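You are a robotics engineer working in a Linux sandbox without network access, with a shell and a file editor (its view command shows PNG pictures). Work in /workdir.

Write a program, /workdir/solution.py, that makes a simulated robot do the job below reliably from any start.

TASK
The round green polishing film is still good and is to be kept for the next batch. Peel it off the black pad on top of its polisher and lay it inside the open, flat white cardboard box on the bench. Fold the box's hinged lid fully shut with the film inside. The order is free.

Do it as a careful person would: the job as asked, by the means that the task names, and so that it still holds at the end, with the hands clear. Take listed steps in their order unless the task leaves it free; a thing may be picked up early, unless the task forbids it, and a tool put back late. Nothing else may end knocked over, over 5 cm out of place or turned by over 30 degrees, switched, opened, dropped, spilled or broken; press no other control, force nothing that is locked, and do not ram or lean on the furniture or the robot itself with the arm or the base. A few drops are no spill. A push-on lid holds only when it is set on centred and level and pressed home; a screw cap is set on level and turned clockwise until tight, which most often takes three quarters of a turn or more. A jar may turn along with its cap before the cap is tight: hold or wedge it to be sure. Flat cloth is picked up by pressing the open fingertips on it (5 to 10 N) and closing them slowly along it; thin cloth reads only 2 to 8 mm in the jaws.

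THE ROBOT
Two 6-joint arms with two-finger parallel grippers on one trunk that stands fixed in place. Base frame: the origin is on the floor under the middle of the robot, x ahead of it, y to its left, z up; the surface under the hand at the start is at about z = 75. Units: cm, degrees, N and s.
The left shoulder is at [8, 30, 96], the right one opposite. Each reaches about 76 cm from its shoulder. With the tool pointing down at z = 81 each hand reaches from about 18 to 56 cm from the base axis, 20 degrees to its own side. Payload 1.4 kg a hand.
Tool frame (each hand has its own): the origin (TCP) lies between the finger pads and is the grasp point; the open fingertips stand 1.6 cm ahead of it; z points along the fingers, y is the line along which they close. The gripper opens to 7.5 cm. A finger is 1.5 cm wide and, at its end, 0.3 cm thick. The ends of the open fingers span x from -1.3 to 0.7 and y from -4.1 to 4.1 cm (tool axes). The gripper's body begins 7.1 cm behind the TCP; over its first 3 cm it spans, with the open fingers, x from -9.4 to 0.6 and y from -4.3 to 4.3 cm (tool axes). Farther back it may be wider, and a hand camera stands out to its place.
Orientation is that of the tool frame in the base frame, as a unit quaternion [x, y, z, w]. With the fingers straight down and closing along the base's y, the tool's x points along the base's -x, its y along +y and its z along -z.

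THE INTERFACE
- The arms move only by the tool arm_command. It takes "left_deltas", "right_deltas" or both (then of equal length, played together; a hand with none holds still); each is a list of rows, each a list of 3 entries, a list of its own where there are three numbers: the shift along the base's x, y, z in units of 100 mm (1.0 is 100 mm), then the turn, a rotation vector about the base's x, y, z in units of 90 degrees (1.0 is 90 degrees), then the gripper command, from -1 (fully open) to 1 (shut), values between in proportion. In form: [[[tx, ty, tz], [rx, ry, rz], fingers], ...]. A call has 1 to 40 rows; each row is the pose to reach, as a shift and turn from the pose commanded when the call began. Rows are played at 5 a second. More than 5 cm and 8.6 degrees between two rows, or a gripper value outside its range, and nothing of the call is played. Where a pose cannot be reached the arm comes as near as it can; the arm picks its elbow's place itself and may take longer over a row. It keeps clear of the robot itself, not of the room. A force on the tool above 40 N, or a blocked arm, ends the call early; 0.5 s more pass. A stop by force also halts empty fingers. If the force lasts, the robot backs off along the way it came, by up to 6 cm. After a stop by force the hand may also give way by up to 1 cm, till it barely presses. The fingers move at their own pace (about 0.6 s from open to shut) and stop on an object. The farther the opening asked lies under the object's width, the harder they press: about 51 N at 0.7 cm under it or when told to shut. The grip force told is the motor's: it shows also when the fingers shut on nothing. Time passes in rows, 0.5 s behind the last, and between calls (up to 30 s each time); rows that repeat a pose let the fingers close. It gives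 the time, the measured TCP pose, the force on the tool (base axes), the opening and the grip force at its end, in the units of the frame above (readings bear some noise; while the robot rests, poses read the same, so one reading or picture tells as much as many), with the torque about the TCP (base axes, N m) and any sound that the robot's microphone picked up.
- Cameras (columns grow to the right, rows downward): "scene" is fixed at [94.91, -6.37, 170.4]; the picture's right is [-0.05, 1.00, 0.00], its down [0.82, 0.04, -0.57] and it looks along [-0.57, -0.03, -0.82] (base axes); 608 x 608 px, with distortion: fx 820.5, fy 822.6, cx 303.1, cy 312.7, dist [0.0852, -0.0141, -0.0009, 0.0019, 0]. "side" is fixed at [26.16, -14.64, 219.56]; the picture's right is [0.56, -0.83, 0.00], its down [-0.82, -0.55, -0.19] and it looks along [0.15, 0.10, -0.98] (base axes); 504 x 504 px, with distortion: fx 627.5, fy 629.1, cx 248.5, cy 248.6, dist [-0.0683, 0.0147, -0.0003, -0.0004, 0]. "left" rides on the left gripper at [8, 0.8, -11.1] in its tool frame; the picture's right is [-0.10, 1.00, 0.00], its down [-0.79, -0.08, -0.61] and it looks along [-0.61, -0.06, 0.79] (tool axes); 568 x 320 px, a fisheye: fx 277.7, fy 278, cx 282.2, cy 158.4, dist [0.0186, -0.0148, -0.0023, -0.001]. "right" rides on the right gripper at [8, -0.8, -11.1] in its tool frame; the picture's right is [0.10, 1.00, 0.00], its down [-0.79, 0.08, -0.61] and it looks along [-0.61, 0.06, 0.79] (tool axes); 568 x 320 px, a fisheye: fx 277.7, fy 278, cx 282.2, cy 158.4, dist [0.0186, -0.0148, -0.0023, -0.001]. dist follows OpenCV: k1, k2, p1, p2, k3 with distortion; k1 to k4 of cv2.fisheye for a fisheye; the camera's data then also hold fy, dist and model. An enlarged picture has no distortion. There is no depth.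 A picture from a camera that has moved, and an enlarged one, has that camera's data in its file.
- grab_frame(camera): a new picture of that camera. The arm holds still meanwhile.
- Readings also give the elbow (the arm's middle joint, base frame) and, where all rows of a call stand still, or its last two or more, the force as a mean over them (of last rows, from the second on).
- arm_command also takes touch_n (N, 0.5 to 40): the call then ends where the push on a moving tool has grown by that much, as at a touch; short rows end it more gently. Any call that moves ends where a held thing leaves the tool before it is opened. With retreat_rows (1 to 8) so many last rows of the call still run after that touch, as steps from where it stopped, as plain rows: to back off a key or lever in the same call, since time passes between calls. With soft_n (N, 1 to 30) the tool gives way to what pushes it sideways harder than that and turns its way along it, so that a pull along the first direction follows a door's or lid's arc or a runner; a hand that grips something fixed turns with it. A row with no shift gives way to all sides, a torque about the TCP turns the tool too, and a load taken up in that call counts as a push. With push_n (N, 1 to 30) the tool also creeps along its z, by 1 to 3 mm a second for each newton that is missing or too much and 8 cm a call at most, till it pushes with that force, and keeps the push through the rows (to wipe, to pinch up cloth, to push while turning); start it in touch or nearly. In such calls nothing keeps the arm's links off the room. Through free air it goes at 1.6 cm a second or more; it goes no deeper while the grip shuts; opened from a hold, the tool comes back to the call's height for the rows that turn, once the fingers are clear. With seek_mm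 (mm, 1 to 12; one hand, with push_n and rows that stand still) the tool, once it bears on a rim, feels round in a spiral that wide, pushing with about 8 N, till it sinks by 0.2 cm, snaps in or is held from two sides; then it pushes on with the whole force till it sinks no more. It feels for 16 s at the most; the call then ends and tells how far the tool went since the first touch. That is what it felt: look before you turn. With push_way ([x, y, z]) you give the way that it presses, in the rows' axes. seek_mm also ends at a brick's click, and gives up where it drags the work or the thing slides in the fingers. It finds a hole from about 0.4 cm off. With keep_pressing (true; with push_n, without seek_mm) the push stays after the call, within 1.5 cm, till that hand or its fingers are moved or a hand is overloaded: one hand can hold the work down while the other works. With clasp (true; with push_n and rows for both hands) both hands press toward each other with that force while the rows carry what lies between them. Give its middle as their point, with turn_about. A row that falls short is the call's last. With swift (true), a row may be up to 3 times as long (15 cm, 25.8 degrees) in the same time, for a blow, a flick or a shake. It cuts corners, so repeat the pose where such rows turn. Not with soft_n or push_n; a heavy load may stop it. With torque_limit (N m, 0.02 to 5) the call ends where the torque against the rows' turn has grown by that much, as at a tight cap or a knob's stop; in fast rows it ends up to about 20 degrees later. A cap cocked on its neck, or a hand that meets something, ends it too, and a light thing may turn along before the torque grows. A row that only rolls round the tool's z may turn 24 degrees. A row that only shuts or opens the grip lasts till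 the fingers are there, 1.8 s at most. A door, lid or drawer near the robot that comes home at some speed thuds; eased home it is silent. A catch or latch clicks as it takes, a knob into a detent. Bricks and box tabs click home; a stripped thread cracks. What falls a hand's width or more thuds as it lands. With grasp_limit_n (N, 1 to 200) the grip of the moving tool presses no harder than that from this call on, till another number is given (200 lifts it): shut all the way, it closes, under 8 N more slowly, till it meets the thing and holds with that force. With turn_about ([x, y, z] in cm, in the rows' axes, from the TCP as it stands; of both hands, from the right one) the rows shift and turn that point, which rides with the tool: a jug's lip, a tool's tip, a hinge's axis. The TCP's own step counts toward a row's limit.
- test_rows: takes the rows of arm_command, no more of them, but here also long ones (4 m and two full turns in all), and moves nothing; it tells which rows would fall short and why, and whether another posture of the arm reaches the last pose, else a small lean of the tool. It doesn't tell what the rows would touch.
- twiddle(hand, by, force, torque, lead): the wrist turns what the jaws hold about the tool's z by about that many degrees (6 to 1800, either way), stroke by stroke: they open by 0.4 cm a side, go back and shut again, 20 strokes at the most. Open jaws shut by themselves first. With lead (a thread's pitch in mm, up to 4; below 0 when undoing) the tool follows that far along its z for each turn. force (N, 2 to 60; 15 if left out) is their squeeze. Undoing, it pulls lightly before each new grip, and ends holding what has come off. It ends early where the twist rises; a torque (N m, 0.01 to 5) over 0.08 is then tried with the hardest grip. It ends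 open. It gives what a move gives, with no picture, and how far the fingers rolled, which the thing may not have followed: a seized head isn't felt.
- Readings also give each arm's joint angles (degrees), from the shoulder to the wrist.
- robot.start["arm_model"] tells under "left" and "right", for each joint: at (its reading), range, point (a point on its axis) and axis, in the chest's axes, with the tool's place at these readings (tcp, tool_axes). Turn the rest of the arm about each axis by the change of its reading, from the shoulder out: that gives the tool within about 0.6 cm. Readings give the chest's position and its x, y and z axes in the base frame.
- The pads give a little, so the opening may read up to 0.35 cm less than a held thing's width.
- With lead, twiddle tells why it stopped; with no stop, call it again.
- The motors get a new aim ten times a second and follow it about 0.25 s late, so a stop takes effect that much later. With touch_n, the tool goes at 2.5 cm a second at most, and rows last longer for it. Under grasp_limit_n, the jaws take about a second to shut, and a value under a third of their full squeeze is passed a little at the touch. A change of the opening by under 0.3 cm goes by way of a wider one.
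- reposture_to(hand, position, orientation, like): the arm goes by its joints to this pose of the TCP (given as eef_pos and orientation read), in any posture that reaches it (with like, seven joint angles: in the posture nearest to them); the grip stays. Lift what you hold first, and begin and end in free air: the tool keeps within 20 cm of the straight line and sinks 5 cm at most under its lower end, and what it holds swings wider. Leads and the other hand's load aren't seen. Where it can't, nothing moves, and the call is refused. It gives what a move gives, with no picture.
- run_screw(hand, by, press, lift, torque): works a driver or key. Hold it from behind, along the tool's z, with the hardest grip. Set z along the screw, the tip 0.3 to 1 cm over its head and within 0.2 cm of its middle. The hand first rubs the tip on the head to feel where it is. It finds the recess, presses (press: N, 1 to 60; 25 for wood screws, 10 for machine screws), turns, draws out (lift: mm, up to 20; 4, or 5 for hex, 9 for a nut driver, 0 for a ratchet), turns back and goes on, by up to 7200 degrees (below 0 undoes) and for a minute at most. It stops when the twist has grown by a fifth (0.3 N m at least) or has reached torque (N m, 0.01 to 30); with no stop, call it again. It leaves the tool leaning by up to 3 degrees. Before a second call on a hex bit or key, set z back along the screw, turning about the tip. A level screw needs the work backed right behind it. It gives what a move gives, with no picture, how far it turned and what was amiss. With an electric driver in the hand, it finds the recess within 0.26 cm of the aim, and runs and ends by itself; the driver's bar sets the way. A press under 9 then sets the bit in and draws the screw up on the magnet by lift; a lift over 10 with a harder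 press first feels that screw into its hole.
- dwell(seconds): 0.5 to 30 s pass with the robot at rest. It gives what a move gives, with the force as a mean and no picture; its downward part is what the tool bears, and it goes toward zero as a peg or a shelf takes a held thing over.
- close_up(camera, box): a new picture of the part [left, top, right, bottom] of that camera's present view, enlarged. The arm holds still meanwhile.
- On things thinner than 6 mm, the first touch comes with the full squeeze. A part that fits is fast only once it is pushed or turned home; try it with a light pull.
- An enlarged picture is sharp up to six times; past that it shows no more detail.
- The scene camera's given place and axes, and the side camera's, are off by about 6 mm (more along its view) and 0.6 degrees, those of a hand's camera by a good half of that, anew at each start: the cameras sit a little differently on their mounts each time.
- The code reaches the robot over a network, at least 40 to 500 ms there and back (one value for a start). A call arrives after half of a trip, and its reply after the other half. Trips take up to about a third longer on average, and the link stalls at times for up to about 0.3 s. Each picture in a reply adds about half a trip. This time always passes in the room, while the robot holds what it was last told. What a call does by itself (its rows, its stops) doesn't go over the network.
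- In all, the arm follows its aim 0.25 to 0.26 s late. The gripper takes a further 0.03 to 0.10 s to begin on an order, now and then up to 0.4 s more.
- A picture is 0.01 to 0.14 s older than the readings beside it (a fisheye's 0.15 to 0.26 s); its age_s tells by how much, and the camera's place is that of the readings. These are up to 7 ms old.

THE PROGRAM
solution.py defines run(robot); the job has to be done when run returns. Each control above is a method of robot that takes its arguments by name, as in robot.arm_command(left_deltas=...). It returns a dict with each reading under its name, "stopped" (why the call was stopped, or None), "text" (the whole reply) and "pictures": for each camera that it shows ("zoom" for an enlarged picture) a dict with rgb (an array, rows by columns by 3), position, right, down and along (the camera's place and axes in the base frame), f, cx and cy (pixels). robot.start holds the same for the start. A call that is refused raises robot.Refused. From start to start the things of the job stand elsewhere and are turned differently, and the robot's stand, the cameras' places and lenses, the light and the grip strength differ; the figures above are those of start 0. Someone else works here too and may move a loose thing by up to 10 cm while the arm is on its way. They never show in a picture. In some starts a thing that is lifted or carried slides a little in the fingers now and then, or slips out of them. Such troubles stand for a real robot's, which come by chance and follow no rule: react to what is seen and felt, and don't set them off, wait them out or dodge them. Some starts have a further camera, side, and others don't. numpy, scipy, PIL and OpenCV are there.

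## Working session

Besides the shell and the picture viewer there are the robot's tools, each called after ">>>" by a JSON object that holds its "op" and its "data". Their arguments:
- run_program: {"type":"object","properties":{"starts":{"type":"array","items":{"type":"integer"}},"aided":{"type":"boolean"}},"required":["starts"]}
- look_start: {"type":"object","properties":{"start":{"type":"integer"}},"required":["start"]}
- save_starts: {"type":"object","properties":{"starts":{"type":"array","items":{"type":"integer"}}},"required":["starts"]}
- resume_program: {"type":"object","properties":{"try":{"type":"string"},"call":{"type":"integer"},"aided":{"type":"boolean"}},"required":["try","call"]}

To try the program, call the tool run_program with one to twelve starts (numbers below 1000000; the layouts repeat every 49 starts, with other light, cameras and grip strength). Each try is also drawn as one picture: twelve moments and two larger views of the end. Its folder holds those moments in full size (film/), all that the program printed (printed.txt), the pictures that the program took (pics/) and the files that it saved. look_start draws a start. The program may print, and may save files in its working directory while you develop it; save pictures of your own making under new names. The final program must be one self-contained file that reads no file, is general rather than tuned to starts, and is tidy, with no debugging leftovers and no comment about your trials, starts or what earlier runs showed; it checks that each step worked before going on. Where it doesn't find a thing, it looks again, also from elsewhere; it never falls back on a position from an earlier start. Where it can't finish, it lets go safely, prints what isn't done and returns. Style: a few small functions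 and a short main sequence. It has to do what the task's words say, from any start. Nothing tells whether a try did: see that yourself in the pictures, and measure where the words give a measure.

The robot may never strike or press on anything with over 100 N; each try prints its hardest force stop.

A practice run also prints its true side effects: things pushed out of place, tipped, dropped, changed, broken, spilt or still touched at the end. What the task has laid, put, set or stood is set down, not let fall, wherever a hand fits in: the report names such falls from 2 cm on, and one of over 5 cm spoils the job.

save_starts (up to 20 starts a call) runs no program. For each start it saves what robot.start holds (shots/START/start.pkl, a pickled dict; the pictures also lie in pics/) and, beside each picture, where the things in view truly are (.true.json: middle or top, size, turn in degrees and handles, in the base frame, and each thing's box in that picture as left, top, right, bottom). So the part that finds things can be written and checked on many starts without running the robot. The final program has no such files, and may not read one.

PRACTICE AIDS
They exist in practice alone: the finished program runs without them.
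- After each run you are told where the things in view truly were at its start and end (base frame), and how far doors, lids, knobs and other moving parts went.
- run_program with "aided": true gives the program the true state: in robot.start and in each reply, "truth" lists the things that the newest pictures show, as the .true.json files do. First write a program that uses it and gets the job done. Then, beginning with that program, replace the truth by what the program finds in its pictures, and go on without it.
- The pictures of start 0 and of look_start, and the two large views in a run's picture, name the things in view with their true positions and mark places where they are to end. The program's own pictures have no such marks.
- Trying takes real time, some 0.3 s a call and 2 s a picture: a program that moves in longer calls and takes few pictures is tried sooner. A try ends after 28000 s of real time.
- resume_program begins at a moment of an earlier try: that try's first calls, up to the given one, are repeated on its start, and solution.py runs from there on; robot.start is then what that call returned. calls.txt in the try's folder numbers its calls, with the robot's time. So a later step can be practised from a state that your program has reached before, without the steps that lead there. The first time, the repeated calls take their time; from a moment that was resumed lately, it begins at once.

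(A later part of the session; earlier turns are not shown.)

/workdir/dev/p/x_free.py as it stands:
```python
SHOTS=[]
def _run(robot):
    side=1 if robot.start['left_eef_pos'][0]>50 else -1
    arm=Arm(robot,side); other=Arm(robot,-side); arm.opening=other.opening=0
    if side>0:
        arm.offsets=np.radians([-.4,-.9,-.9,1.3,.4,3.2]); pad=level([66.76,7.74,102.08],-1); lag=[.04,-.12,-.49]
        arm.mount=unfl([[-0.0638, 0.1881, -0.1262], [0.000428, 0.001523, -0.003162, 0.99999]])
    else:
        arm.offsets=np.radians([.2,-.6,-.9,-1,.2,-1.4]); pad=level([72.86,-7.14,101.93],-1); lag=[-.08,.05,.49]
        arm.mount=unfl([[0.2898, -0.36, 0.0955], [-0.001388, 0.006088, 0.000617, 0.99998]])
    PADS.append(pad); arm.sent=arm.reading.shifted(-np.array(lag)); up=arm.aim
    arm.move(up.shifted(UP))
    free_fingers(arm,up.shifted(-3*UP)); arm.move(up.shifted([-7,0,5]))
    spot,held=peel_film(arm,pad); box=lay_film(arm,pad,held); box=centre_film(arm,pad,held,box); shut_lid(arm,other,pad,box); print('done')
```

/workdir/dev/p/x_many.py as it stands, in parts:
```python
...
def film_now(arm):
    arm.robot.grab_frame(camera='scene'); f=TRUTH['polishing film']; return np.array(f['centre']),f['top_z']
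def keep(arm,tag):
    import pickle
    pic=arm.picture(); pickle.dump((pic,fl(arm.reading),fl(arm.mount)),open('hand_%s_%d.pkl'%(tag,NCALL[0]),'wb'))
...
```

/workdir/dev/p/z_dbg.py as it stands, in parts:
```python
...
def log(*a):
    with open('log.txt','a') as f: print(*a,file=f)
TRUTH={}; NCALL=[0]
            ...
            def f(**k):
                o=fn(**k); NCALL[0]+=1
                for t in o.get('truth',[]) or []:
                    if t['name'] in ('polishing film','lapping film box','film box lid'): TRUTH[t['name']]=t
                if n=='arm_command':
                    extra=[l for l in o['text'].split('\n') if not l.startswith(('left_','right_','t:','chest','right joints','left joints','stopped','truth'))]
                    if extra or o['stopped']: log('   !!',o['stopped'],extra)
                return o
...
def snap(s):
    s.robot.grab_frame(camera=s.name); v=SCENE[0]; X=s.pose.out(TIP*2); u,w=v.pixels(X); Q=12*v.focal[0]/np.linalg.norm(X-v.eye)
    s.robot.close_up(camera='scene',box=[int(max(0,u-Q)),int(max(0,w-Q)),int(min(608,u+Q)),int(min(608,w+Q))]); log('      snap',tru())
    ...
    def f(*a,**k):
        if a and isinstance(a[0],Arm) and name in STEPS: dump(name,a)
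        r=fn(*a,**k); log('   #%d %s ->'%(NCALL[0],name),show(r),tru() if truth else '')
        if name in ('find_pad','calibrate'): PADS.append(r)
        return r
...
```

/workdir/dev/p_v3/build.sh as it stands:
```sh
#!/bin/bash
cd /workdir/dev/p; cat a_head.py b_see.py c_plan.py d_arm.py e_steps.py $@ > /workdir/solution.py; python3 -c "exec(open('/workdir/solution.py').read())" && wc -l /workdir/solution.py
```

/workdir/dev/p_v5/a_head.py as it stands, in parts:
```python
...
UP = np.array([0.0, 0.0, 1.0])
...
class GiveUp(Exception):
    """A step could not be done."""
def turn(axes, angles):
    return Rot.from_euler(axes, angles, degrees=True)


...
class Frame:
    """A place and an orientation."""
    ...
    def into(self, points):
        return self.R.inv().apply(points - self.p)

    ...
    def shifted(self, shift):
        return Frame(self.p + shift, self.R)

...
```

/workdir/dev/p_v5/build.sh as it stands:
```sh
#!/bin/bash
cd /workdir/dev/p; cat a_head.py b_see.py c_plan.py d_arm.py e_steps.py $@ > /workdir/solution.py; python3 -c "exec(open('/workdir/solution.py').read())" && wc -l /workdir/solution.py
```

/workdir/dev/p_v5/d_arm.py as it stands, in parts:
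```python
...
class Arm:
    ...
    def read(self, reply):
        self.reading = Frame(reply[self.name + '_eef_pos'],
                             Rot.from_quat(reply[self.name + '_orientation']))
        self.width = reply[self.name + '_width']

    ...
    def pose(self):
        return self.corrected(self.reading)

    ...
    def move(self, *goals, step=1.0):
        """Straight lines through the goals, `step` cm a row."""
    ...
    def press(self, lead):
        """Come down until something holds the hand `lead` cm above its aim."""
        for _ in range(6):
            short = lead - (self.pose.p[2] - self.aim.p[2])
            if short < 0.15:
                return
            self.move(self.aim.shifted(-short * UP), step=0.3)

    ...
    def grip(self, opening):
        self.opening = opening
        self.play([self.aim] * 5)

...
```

View /workdir/dev/m.png

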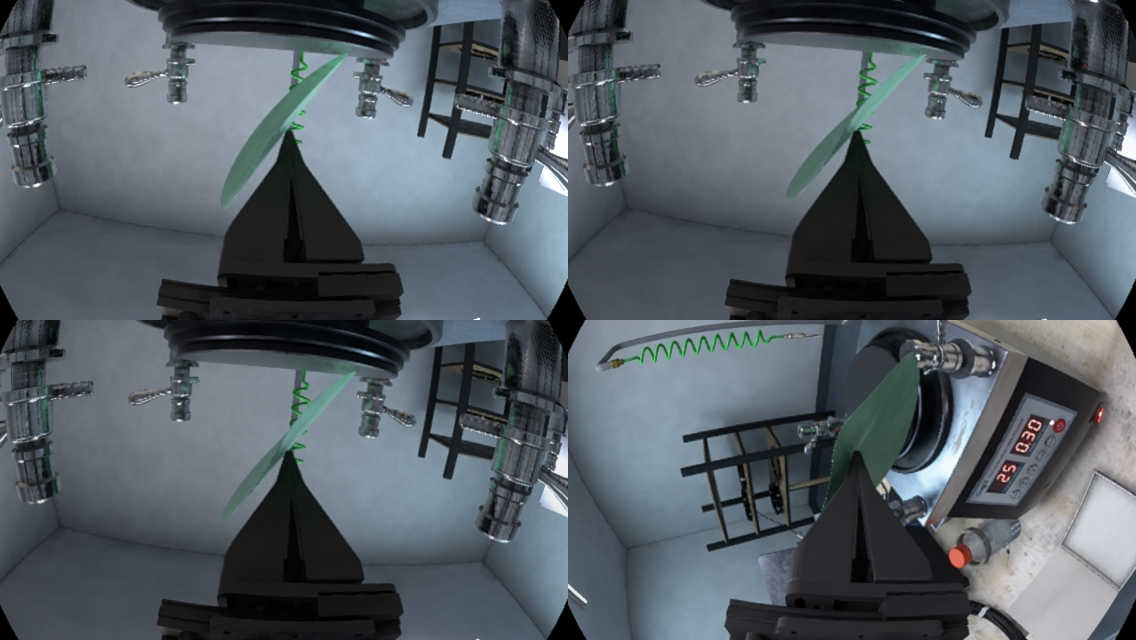

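```bash
cd /workdir/dev/p; cat x_rem.py; cat res.sh; ls /workdir/runs | tail -40 | tr '\n' ' '
```

```text
SHOTS=[]
CORNER=TIP+[.7,0,0]
def film_now(arm):
    arm.robot.grab_frame(camera='scene'); f=TRUTH['polishing film']; return np.array(f['centre']),f['top_z']
def about(pose,R,high,pad):
    c=pose.out(CORNER); c[2]=pad.p[2]+high
    return Frame(c-R.apply(CORNER),R)
def remedy(arm,pad,kind):
    up=arm.aim; R=up.R; opening=arm.opening; back=-way(bearing(R.apply(UP)))
    if kind=='strip':
        arm.move(about(up,R,.3,pad),step=.3); arm.press(1.5); arm.grip(opening+3); arm.move(up,step=.5); arm.grip(opening)
    if kind=='press':
        arm.move(about(up,R,.3,pad),step=.3); arm.press(1.5); arm.move(up,step=.5)
    if kind=='roll':
        arm.move(about(up,R,.7,pad),step=.3)
        arm.move(*[about(up,R*turn('z',a),.7,pad) for a in (20,40,20,0,-20,-40,-20,0)]); arm.move(up,step=.5)
    if kind=='steep':
        arm.move(about(up,R,.5,pad),step=.3)
        arm.move(*[about(up,R*turn('y',a),.5,pad) for a in (10,20)]); arm.move(arm.aim.shifted(2*UP),up,step=.5)
    if kind=='flick':
        arm.move(about(up,R,.3,pad),step=.3); arm.play([up.shifted(1.5*UP)]*3); arm.move(up)
    if kind=='back':
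        arm.move(about(up,R,.3,pad),step=.3); arm.press(1.5); arm.drag(arm.pose.p+1.2*back); arm.move(arm.aim.shifted(3*UP),up,step=.5)
    c,top=film_now(arm); log('EXP remedy',kind,c,top,'FREE' if c[2]<102.3 else 'still'); return c[2]<102.3
#!/bin/bash
# res.sh RUN NAME experiment.py [index] : builds a solution that resumes at that step
cd /workdir/dev/p; python3 - "$@" <<'P'
import sys,json
S=[json.loads(l) for l in open('/workdir/runs/%s/states.txt'%sys.argv[1])]
d=[s for s in S if s['name']==sys.argv[2]][int(sys.argv[4]) if len(sys.argv)>4 else 0]
pad=[s for s in S if s['name'] in ('slide_film','peel_film')][0]['args'][0]
open('z_res.py','w').write('STATE=%r\nPAD=%r\n'%(d,pad)+open(sys.argv[3]).read()+'\ndef _run(robot):\n    arm,args=undump(robot,STATE); NCALL[0]=STATE["call"]; experiment(arm,unfl(PAD),*args)\n')
print('resume at call',d['call'])
P
./build.sh z_dbg.py z_opt.py z_res.py
045_start169 045_start171 045_start172 045_start175 046_start171 046_start175 046_start177 046_start193 047_start171 047_start181 047_start212 048_start2010 048_start2013 048_start2017 048_start2021 048_start2024 048_start2025 048_start2028 048_start2033 048_start2038 048_start2044 048_start2050 048_start2055 049_start2024 050_start2021 050_start2024 050_start2038 051_start2038 052_start2024 053_start2038 054_start2038 055_start2010 055_start2013 055_start2021 055_start2038 055_start2044 055_start2050 056_start2010 057_start2013 058_start2013 
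```

```bash
cd /workdir/dev/p; python3 - <<'E'
s=open('x_free.py').read()
head=s[:s.index("    arm.move(up.shifted(UP))")]
open('x_free2.py','w').write(head+'''    def now(tag):
        arm.robot.grab_frame(camera='scene'); f=TRUTH['polishing film']; log('EXP',tag,f['centre'],f['top_z'],'in tool',arm.pose.into(np.array(f['centre'])),'w',arm.width); return f['centre'][2]<102.3
    def zoom():
        arm.robot.grab_frame(camera=arm.name); arm.robot.close_up(camera=arm.name,box=[200,70,380,200]); snap(arm)
    arm.move(up.shifted(2*UP)); now('start'); zoom()
    arm.grip(3); now('open3'); zoom()
    R=up.R; touch=up.shifted(-3*UP)
    for roll in (15,-15):
        arm.grip(1.0); r=R*turn('z',roll)
        arm.move(Frame(touch.p+4*UP,r),Frame(touch.p+.5*UP,r),step=.3); arm.press(1.6); now('pressed'); zoom()
        arm.grip(2.5); arm.grip(4); arm.grip(5.5); now('opened'); zoom()
        arm.move(Frame(touch.p+5*UP,r),step=.3); free=now('up %d'%roll); zoom()
        if free: break
''')
E
./build.sh z_dbg.py z_opt.py x_free2.py
```

```text
1049 /workdir/solution.py
```

>>> {"op": "resume_program", "data": {"try": "055_start2013", "call": 45, "aided": true}}

```text
start 2013: the program ran to its end; ended at 88 s after 5 calls; force stops 0; side effects: film green is still touched; picture: runs/059_start2013/film.png
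truly, at the start (base frame, cm): polishing film middle [71.8, -6.9, 101.9]; lapping film box middle [41.7, -2.8, 75.7], turned 14.0 degrees; film box lid middle [39.0, 7.9, 82.3], turned to 125.0 degrees (shut 0.0, open 125.0); waste water tub middle [51.0, -38.5, 80.0], turned -90.0 degrees; mains switch middle [53.4, 33.4, 78.5], turned to 12.0 degrees (shut -12.0, open 12.0); short-tailed cable coil middle [37.4, 42.3, 76.1], turned -90.0 degrees; mains switch middle [53.9, -15.2, 78.5], turned to 12.0 degrees (shut -12.0, open 12.0); mode key middle [55.4, 47.4, 87.0], slid to -0.0 (shut 0.0, open 0.1); start key middle [55.9, -12.5, 87.0], slid to -0.0 (shut 0.0, open 0.1); masking tape roll middle [59.4, 22.3, 76.0], turned -60.0 degrees; bottle cap middle [56.3, 11.7, 90.2], turned -70.0 degrees; water bottle middle [56.3, 11.7, 82.8], turned -70.0 degrees; front right clamp lever middle [59.7, 32.4, 104.3], turned to 112.0 degrees (shut 0.0, open 115.0); clear key middle [55.9, -10.3, 87.0], slid to -0.0 (shut 0.0, open 0.1); cable tail middle [52.1, 50.4, 77.2]; jog key middle [56.0, -8.0, 87.0], slid to -0.0 (shut 0.0, open 0.1)
truly, at the end (base frame, cm): polishing film middle [71.5, -6.7, 108.0]; lapping film box middle [41.7, -2.8, 75.7], turned 14.0 degrees; film box lid middle [39.0, 7.9, 82.3], turned to 125.0 degrees (shut 0.0, open 125.0); rubber polishing pad middle [71.8, -6.8, 101.6], turned -91.0 degrees; platen middle [71.8, -6.9, 100.8], turned to -0.0 degrees (shut 0.0, open 360.0); front left clamp lever middle [61.4, 3.6, 104.3], turned to 0.0 degrees (shut 0.0, open 115.0); front right clamp lever middle [61.9, -17.9, 104.3], turned to 0.0 degrees (shut 0.0, open 115.0); back left clamp lever middle [80.8, 3.4, 104.3], turned to 0.0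 degrees (shut 0.0, open 115.0); back right clamp lever middle [80.1, -18.1, 104.3], turned to 0.0 degrees (shut 0.0, open 115.0); second fibre polisher middle [68.6, -7.2, 91.2], turned -91.0 degrees; down key middle [56.0, -5.8, 87.0], slid to -0.0 (shut 0.0, open 0.1); jog key middle [56.0, -8.0, 87.0], slid to -0.0 (shut 0.0, open 0.1); up key middle [56.0, -3.5, 87.0], slid to -0.0 (shut 0.0, open 0.1); clear key middle [55.9, -10.3, 87.0], slid to -0.0 (shut 0.0, open 0.1); mode key middle [56.1, -1.3, 87.0], slid to -0.0 (shut 0.0, open 0.1); start key middle [55.9, -12.5, 87.0], slid to -0.0 (shut 0.0, open 0.1)
truly, parts that move: film box lid turns from 0 (shut) to 125 (open) degrees: 125 at the start, 125 to 125 on the way, 125 at the end; mains switch turns from -12 (shut) to 12 (open) degrees: 12 at the start, 12 to 12 on the way, 12 at the end; mains switch turns from -12 (shut) to 12 (open) degrees: 12 at the start, 12 to 12 on the way, 12 at the end; mode key slides from 0 (shut) to 1 (open) mm: -0 at the start, -0 to -0 on the way, -0 at the end; start key slides from 0 (shut) to 1 (open) mm: -0 at the start, -0 to -0 on the way, -0 at the end; front right clamp lever turns from 0 (shut) to 115 (open) degrees: 112 at the start, 0 to 112 on the way, 0 at the end; clear key slides from 0 (shut) to 1 (open) mm: -0 at the start, -0 to -0 on the way, -0 at the end; jog key slides from 0 (shut) to 1 (open) mm: -0 at the start, -0 to -0 on the way, -0 at the end
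IndexError: list index out of range
```

```bash
cd /workdir/runs/059_start2013; grep EXP log.txt; python3 -c "
from PIL import Image; import numpy as np,glob
fs=sorted(glob.glob('pics/*zoom.png')); print(fs)
a=[np.array(Image.open(f).convert('RGB').resize((360,300))) for f in fs]
while len(a)%4: a.append(a[0]*0)
Image.fromarray(np.vstack([np.hstack(a[k:k+4]) for k in range(0,len(a),4)])).save('/workdir/dev/m.png')"
```

```text
EXP start [71.5, -6.6, 108.0] 113.5 in tool [-0.62 -0.21  3.45] w 0.01
['pics/063_zoom.png']
```

View /workdir/dev/m.png

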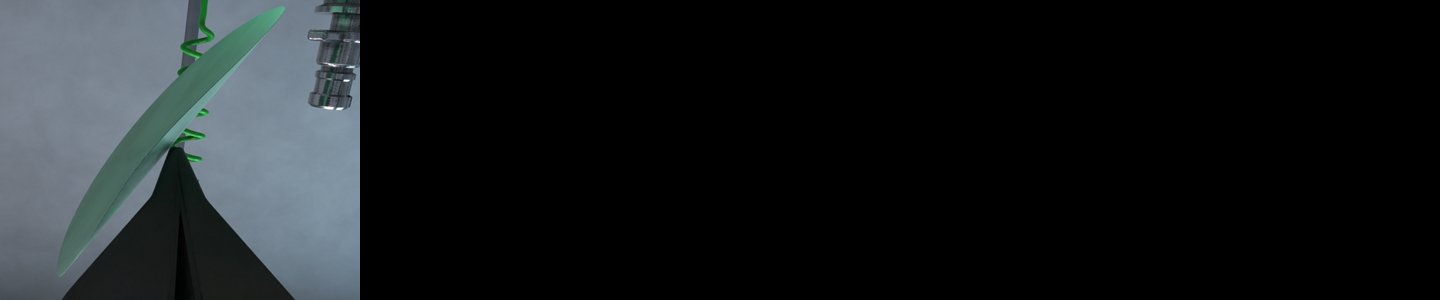

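```bash
cd /workdir/dev/p; sed -i 's/; snap(arm)$//; s/box=\[200,70,380,200\]/box=[170,50,410,210]/' x_free2.py; ./build.sh z_dbg.py z_opt.py x_free2.py
```

```text
1049 /workdir/solution.py
```

>>> {"op": "resume_program", "data": {"try": "055_start2013", "call": 45, "aided": true}}

```text
start 2013: the program ran to its end; ended at 113 s after 24 calls; force stops 0; side effects: none; picture: runs/060_start2013/film.png
truly, at the start (base frame, cm): polishing film middle [71.8, -6.9, 101.9]; lapping film box middle [41.7, -2.8, 75.7], turned 14.0 degrees; film box lid middle [39.0, 7.9, 82.3], turned to 125.0 degrees (shut 0.0, open 125.0); waste water tub middle [51.0, -38.5, 80.0], turned -90.0 degrees; mains switch middle [53.4, 33.4, 78.5], turned to 12.0 degrees (shut -12.0, open 12.0); short-tailed cable coil middle [37.4, 42.3, 76.1], turned -90.0 degrees; mains switch middle [53.9, -15.2, 78.5], turned to 12.0 degrees (shut -12.0, open 12.0); mode key middle [55.4, 47.4, 87.0], slid to -0.0 (shut 0.0, open 0.1); start key middle [55.9, -12.5, 87.0], slid to -0.0 (shut 0.0, open 0.1); masking tape roll middle [59.4, 22.3, 76.0], turned -60.0 degrees; bottle cap middle [56.3, 11.7, 90.2], turned -70.0 degrees; water bottle middle [56.3, 11.7, 82.8], turned -70.0 degrees; front right clamp lever middle [59.7, 32.4, 104.3], turned to 112.0 degrees (shut 0.0, open 115.0); clear key middle [55.9, -10.3, 87.0], slid to -0.0 (shut 0.0, open 0.1); cable tail middle [52.1, 50.4, 77.2]; jog key middle [56.0, -8.0, 87.0], slid to -0.0 (shut 0.0, open 0.1)
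truly, at the end (base frame, cm): polishing film middle [72.0, -9.9, 101.9]; lapping film box middle [41.7, -2.8, 75.7], turned 14.0 degrees; film box lid middle [39.0, 7.9, 82.3], turned to 125.0 degrees (shut 0.0, open 125.0); rubber polishing pad middle [71.8, -6.8, 101.6], turned -91.0 degrees; platen middle [71.8, -6.9, 100.8], turned to 0.0 degrees (shut 0.0, open 360.0); front left clamp lever middle [61.4, 3.6, 104.3], turned to 0.0 degrees (shut 0.0, open 115.0); front right clamp lever middle [61.9, -17.9, 104.3], turned to 0.0 degrees (shut 0.0, open 115.0); back left clamp lever middle [80.8, 3.4, 104.3], turned to 0.0 degrees (shut 0.0, open 115.0); back right clamp lever middle [80.1, -18.1, 104.3], turned to 0.0 degrees (shut 0.0, open 115.0); second fibre polisher middle [68.6, -7.2, 91.2], turned -91.0 degrees; down key middle [56.0, -5.8, 87.0], slid to -0.0 (shut 0.0, open 0.1); jog key middle [56.0, -8.0, 87.0], slid to -0.0 (shut 0.0, open 0.1); up key middle [56.0, -3.5, 87.0], slid to -0.0 (shut 0.0, open 0.1); clear key middle [55.9, -10.3, 87.0], slid to -0.0 (shut 0.0, open 0.1); mode key middle [56.1, -1.3, 87.0], slid to -0.0 (shut 0.0, open 0.1); start key middle [55.9, -12.5, 87.0], slid to -0.0 (shut 0.0, open 0.1)
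truly, parts that move: film box lid turns from 0 (shut) to 125 (open) degrees: 125 at the start, 125 to 125 on the way, 125 at the end; mains switch turns from -12 (shut) to 12 (open) degrees: 12 at the start, 12 to 12 on the way, 12 at the end; mains switch turns from -12 (shut) to 12 (open) degrees: 12 at the start, 12 to 12 on the way, 12 at the end; mode key slides from 0 (shut) to 1 (open) mm: -0 at the start, -0 to -0 on the way, -0 at the end; start key slides from 0 (shut) to 1 (open) mm: -0 at the start, -0 to -0 on the way, -0 at the end; front right clamp lever turns from 0 (shut) to 115 (open) degrees: 112 at the start, 0 to 112 on the way, 0 at the end; clear key slides from 0 (shut) to 1 (open) mm: -0 at the start, -0 to -0 on the way, -0 at the end; jog key slides from 0 (shut) to 1 (open) mm: -0 at the start, -0 to -0 on the way, -0 at the end
```

```bash
cd /workdir/runs/060_start2013; grep EXP log.txt; python3 -c "
from PIL import Image; import numpy as np,glob
fs=sorted(glob.glob('pics/*zoom.png')); print(fs)
a=[np.array(Image.open(f).convert('RGB').resize((390,260))) for f in fs]
while len(a)%4: a.append(a[0]*0)
Image.fromarray(np.vstack([np.hstack(a[k:k+4]) for k in range(0,len(a),4)])).save('/workdir/dev/m.png')"
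```

```text
EXP start [71.5, -6.6, 108.0] 113.5 in tool [-0.62 -0.21  3.45] w 0.01
EXP open3 [71.8, -8.9, 101.9] 101.9 in tool [ 5.12 -2.57  5.66] w 3.01
EXP pressed [72.2, -8.8, 101.9] 101.9 in tool [-0.51 -2.69  3.94] w 1.04
EXP opened [72.5, -9.7, 101.9] 101.9 in tool [-0.4  -4.39  4.15] w 5.47
EXP up 15 [72.0, -9.9, 101.9] 101.9 in tool [ 3.96 -4.87  5.85] w 5.48
['pics/063_zoom.png', 'pics/067_zoom.png', 'pics/074_zoom.png', 'pics/081_zoom.png', 'pics/086_zoom.png']
```

View /workdir/dev/m.png

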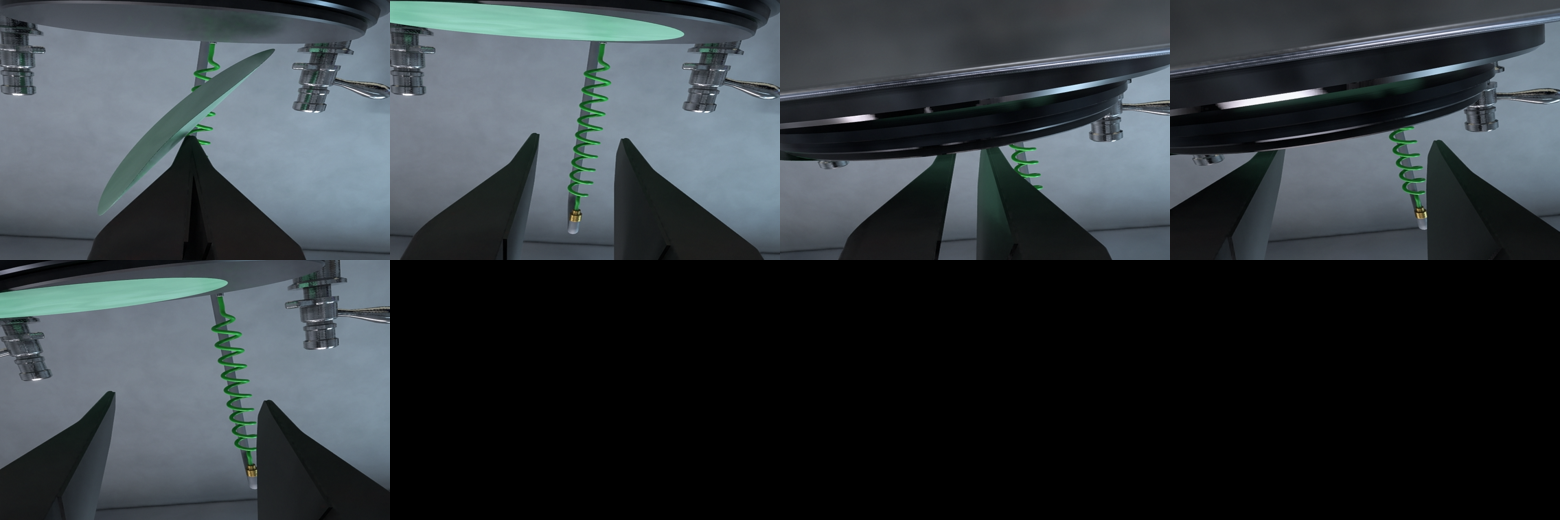

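```bash
cd /workdir/dev/p; cat x_many.py; grep -h EXP /workdir/runs/055_*/log.txt | grep -v "EXP stroke" | head -30; grep -c "EXP" /workdir/runs/055_*/log.txt
```

```text
SHOTS=[]
CORNER=TIP+[.7,0,0]
SETS=[(72,1.5),(66,1.5),(77,1.5),(72,2.1)]
def film_now(arm):
    arm.robot.grab_frame(camera='scene'); f=TRUTH['polishing film']; return np.array(f['centre']),f['top_z']
def keep(arm,tag):
    import pickle
    pic=arm.picture(); pickle.dump((pic,fl(arm.reading),fl(arm.mount)),open('hand_%s_%d.pkl'%(tag,NCALL[0]),'wb'))
def rock(arm,low,angle):
    up=arm.aim
    arm.move(low,step=.3); arm.grip(2.5); arm.press(1.5)
    arm.move(*[Frame(arm.aim.p,up.R*turn('z',a)) for a in (angle,-angle,0)])
    arm.move(up,step=.5); arm.grip(0)
def stroke(arm,pad,start,shift,tilt,lead,tag):
    R=tool(pad.yaw,tilt,0); touch=tip_at(start-R.apply([.7,0,0]),R)
    arm.move(touch.shifted(3*UP),touch.shifted(1.5*UP)); arm.move(touch.shifted(.3*UP),step=.3); arm.press(lead)
    arm.drag(touch.p+shift)
    arm.move(touch.shifted(shift+3*UP),step=.5)
    if tag=='out': return
    c,top=film_now(arm); log('EXP',tag,tilt,lead,c,top,'CLING'*int(c[2]>102.3))
    if c[2]>102.3:
        keep(arm,'snag3'); arm.move(touch.shifted(shift+5*UP),step=.5); keep(arm,'snag5'); c,top=film_now(arm); log('EXP at5',c,top); arm.move(touch.shifted(shift+3*UP),step=.5)
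        for angle in (15,15,25,25):
            rock(arm,touch.shifted(shift+.3*UP),angle); c,top=film_now(arm); log('EXP rock',angle,c,top,'FREE' if c[2]<102.3 else 'still')
            if c[2]<102.3: keep(arm,'free3'); break
        else: raise GiveUp('stuck')
    elif tag=='first':
        keep(arm,'free3'); arm.move(touch.shifted(shift+5*UP),step=.5); keep(arm,'free5')
    return c
def peel_film(arm,pad):
    home,_=film_now(arm); out=-way(pad.yaw); R=tool(pad.yaw,72,0)
    arm.swing(tip_at(pad.p+10*out+9*UP,R)); arm.move(tip_at(pad.p+5*out+4*UP,R)); c=home
    c=stroke(arm,pad,pad.p+3*out,3*out,72,1.4,'first')
    for i in range(36):
        off=(c-home)*[1,1,0]
        if np.linalg.norm(off)>5.5: raise GiveUp('off')
        if off@out<1.5:
            stroke(arm,pad,pad.p+3*out,3*out,72,1.4,'out'); off=off+2.5*out
        c=stroke(arm,pad,pad.p+5.8*out,-off*min(1.0,3.3/np.linalg.norm(off)),*SETS[i%4],'in')
    raise GiveUp('end of experiment')
EXP first 72 1.4 [ 64.    8.6 101.9] 101.9 
EXP in 72 1.5 [ 66.6   7.9 104.1] 106.7 CLING
EXP at5 [ 66.6   7.9 106.1] 108.7
EXP rock 15 [ 66.9   8.3 101.9] 101.9 FREE
EXP in 66 1.5 [ 66.4   8.6 101.9] 101.9 
EXP in 77 1.5 [ 66.1   8.  101.9] 101.9 
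EXP in 72 2.1 [ 66.2   8.4 101.9] 101.9 
EXP in 72 1.5 [ 66.4   7.9 101.9] 101.9 
EXP in 66 1.5 [ 66.3   8.8 101.9] 101.9 
EXP in 77 1.5 [ 65.9   8.  101.9] 101.9 
EXP in 72 2.1 [ 66.1   8.4 101.9] 101.9 
EXP in 72 1.5 [ 65.9   8.1 101.9] 101.9 
EXP in 66 1.5 [ 66.1   8.6 101.9] 101.9 
EXP in 77 1.5 [ 65.9   7.5 103.8] 107.3 CLING
EXP at5 [ 65.9   7.7 105.5] 109.5
EXP rock 15 [ 66.1   8.9 101.9] 101.9 FREE
EXP in 72 2.1 [ 66.2   8.5 101.9] 101.9 
EXP in 72 1.5 [ 66.2   8.5 101.9] 101.9 
EXP in 66 1.5 [ 66.4   8.6 101.9] 101.9 
EXP in 77 1.5 [ 66.3   8.  101.9] 101.9 
EXP in 72 2.1 [ 66.4   8.2 101.9] 101.9 
EXP in 72 1.5 [ 66.1   8.1 101.9] 101.9 
EXP in 66 1.5 [ 66.5   8.5 101.9] 101.9 
EXP in 77 1.5 [ 66.4   7.4 101.9] 101.9 
EXP in 72 2.1 [ 66.3   8.2 101.9] 101.9 
EXP in 72 1.5 [ 66.6   7.8 101.9] 101.9 
EXP in 66 1.5 [ 66.2   8.6 101.9] 101.9 
EXP in 77 1.5 [ 66.2   7.4 101.9] 101.9 
EXP in 72 2.1 [ 66.4   8.  101.9] 101.9 
EXP in 72 1.5 [ 66.3   7.8 101.9] 101.9 
/workdir/runs/055_start2010/log.txt:44
/workdir/runs/055_start2013/log.txt:7
/workdir/runs/055_start2021/log.txt:37
/workdir/runs/055_start2038/log.txt:18
/workdir/runs/055_start2044/log.txt:37
/workdir/runs/055_start2050/log.txt:37
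```

```bash
cd /workdir/dev/p; python3 - <<'E'
s=open('x_many.py').read()
old=s[s.index("        keep(arm,'snag3')"):s.index("    elif tag=='first'")]
new='''        keep(arm,'snag3'); up=arm.aim; low=touch.shifted(shift+.3*UP)
        for kind in ('open','open',15,-15,15,-15):
            if kind=='open':
                arm.grip(5); arm.grip(0)
            else:
                r=R*turn('z',kind); arm.grip(1.0)
                arm.move(Frame(low.p+.2*UP,r),step=.3); arm.press(1.6); arm.grip(2.5); arm.grip(4)
                arm.move(Frame(up.p,r),up,step=.3); arm.grip(0)
            c,top=film_now(arm); log('EXP rem',kind,c,top,'FREE' if c[2]<102.3 else 'still')
            if c[2]<102.3: keep(arm,'free3'); break
            keep(arm,'snag3')
        else: raise GiveUp('stuck')
'''
s=s.replace(old,new).replace("SETS=[(72,1.5),(66,1.5),(77,1.5),(72,2.1)]","SETS=[(72,1.5),(77,1.5),(72,1.3),(77,1.8)]").replace('range(36)','range(48)')
open('x_many2.py','w').write(s)
E
./build.sh z_dbg.py z_opt.py x_many2.py
```

```text
1072 /workdir/solution.py
```

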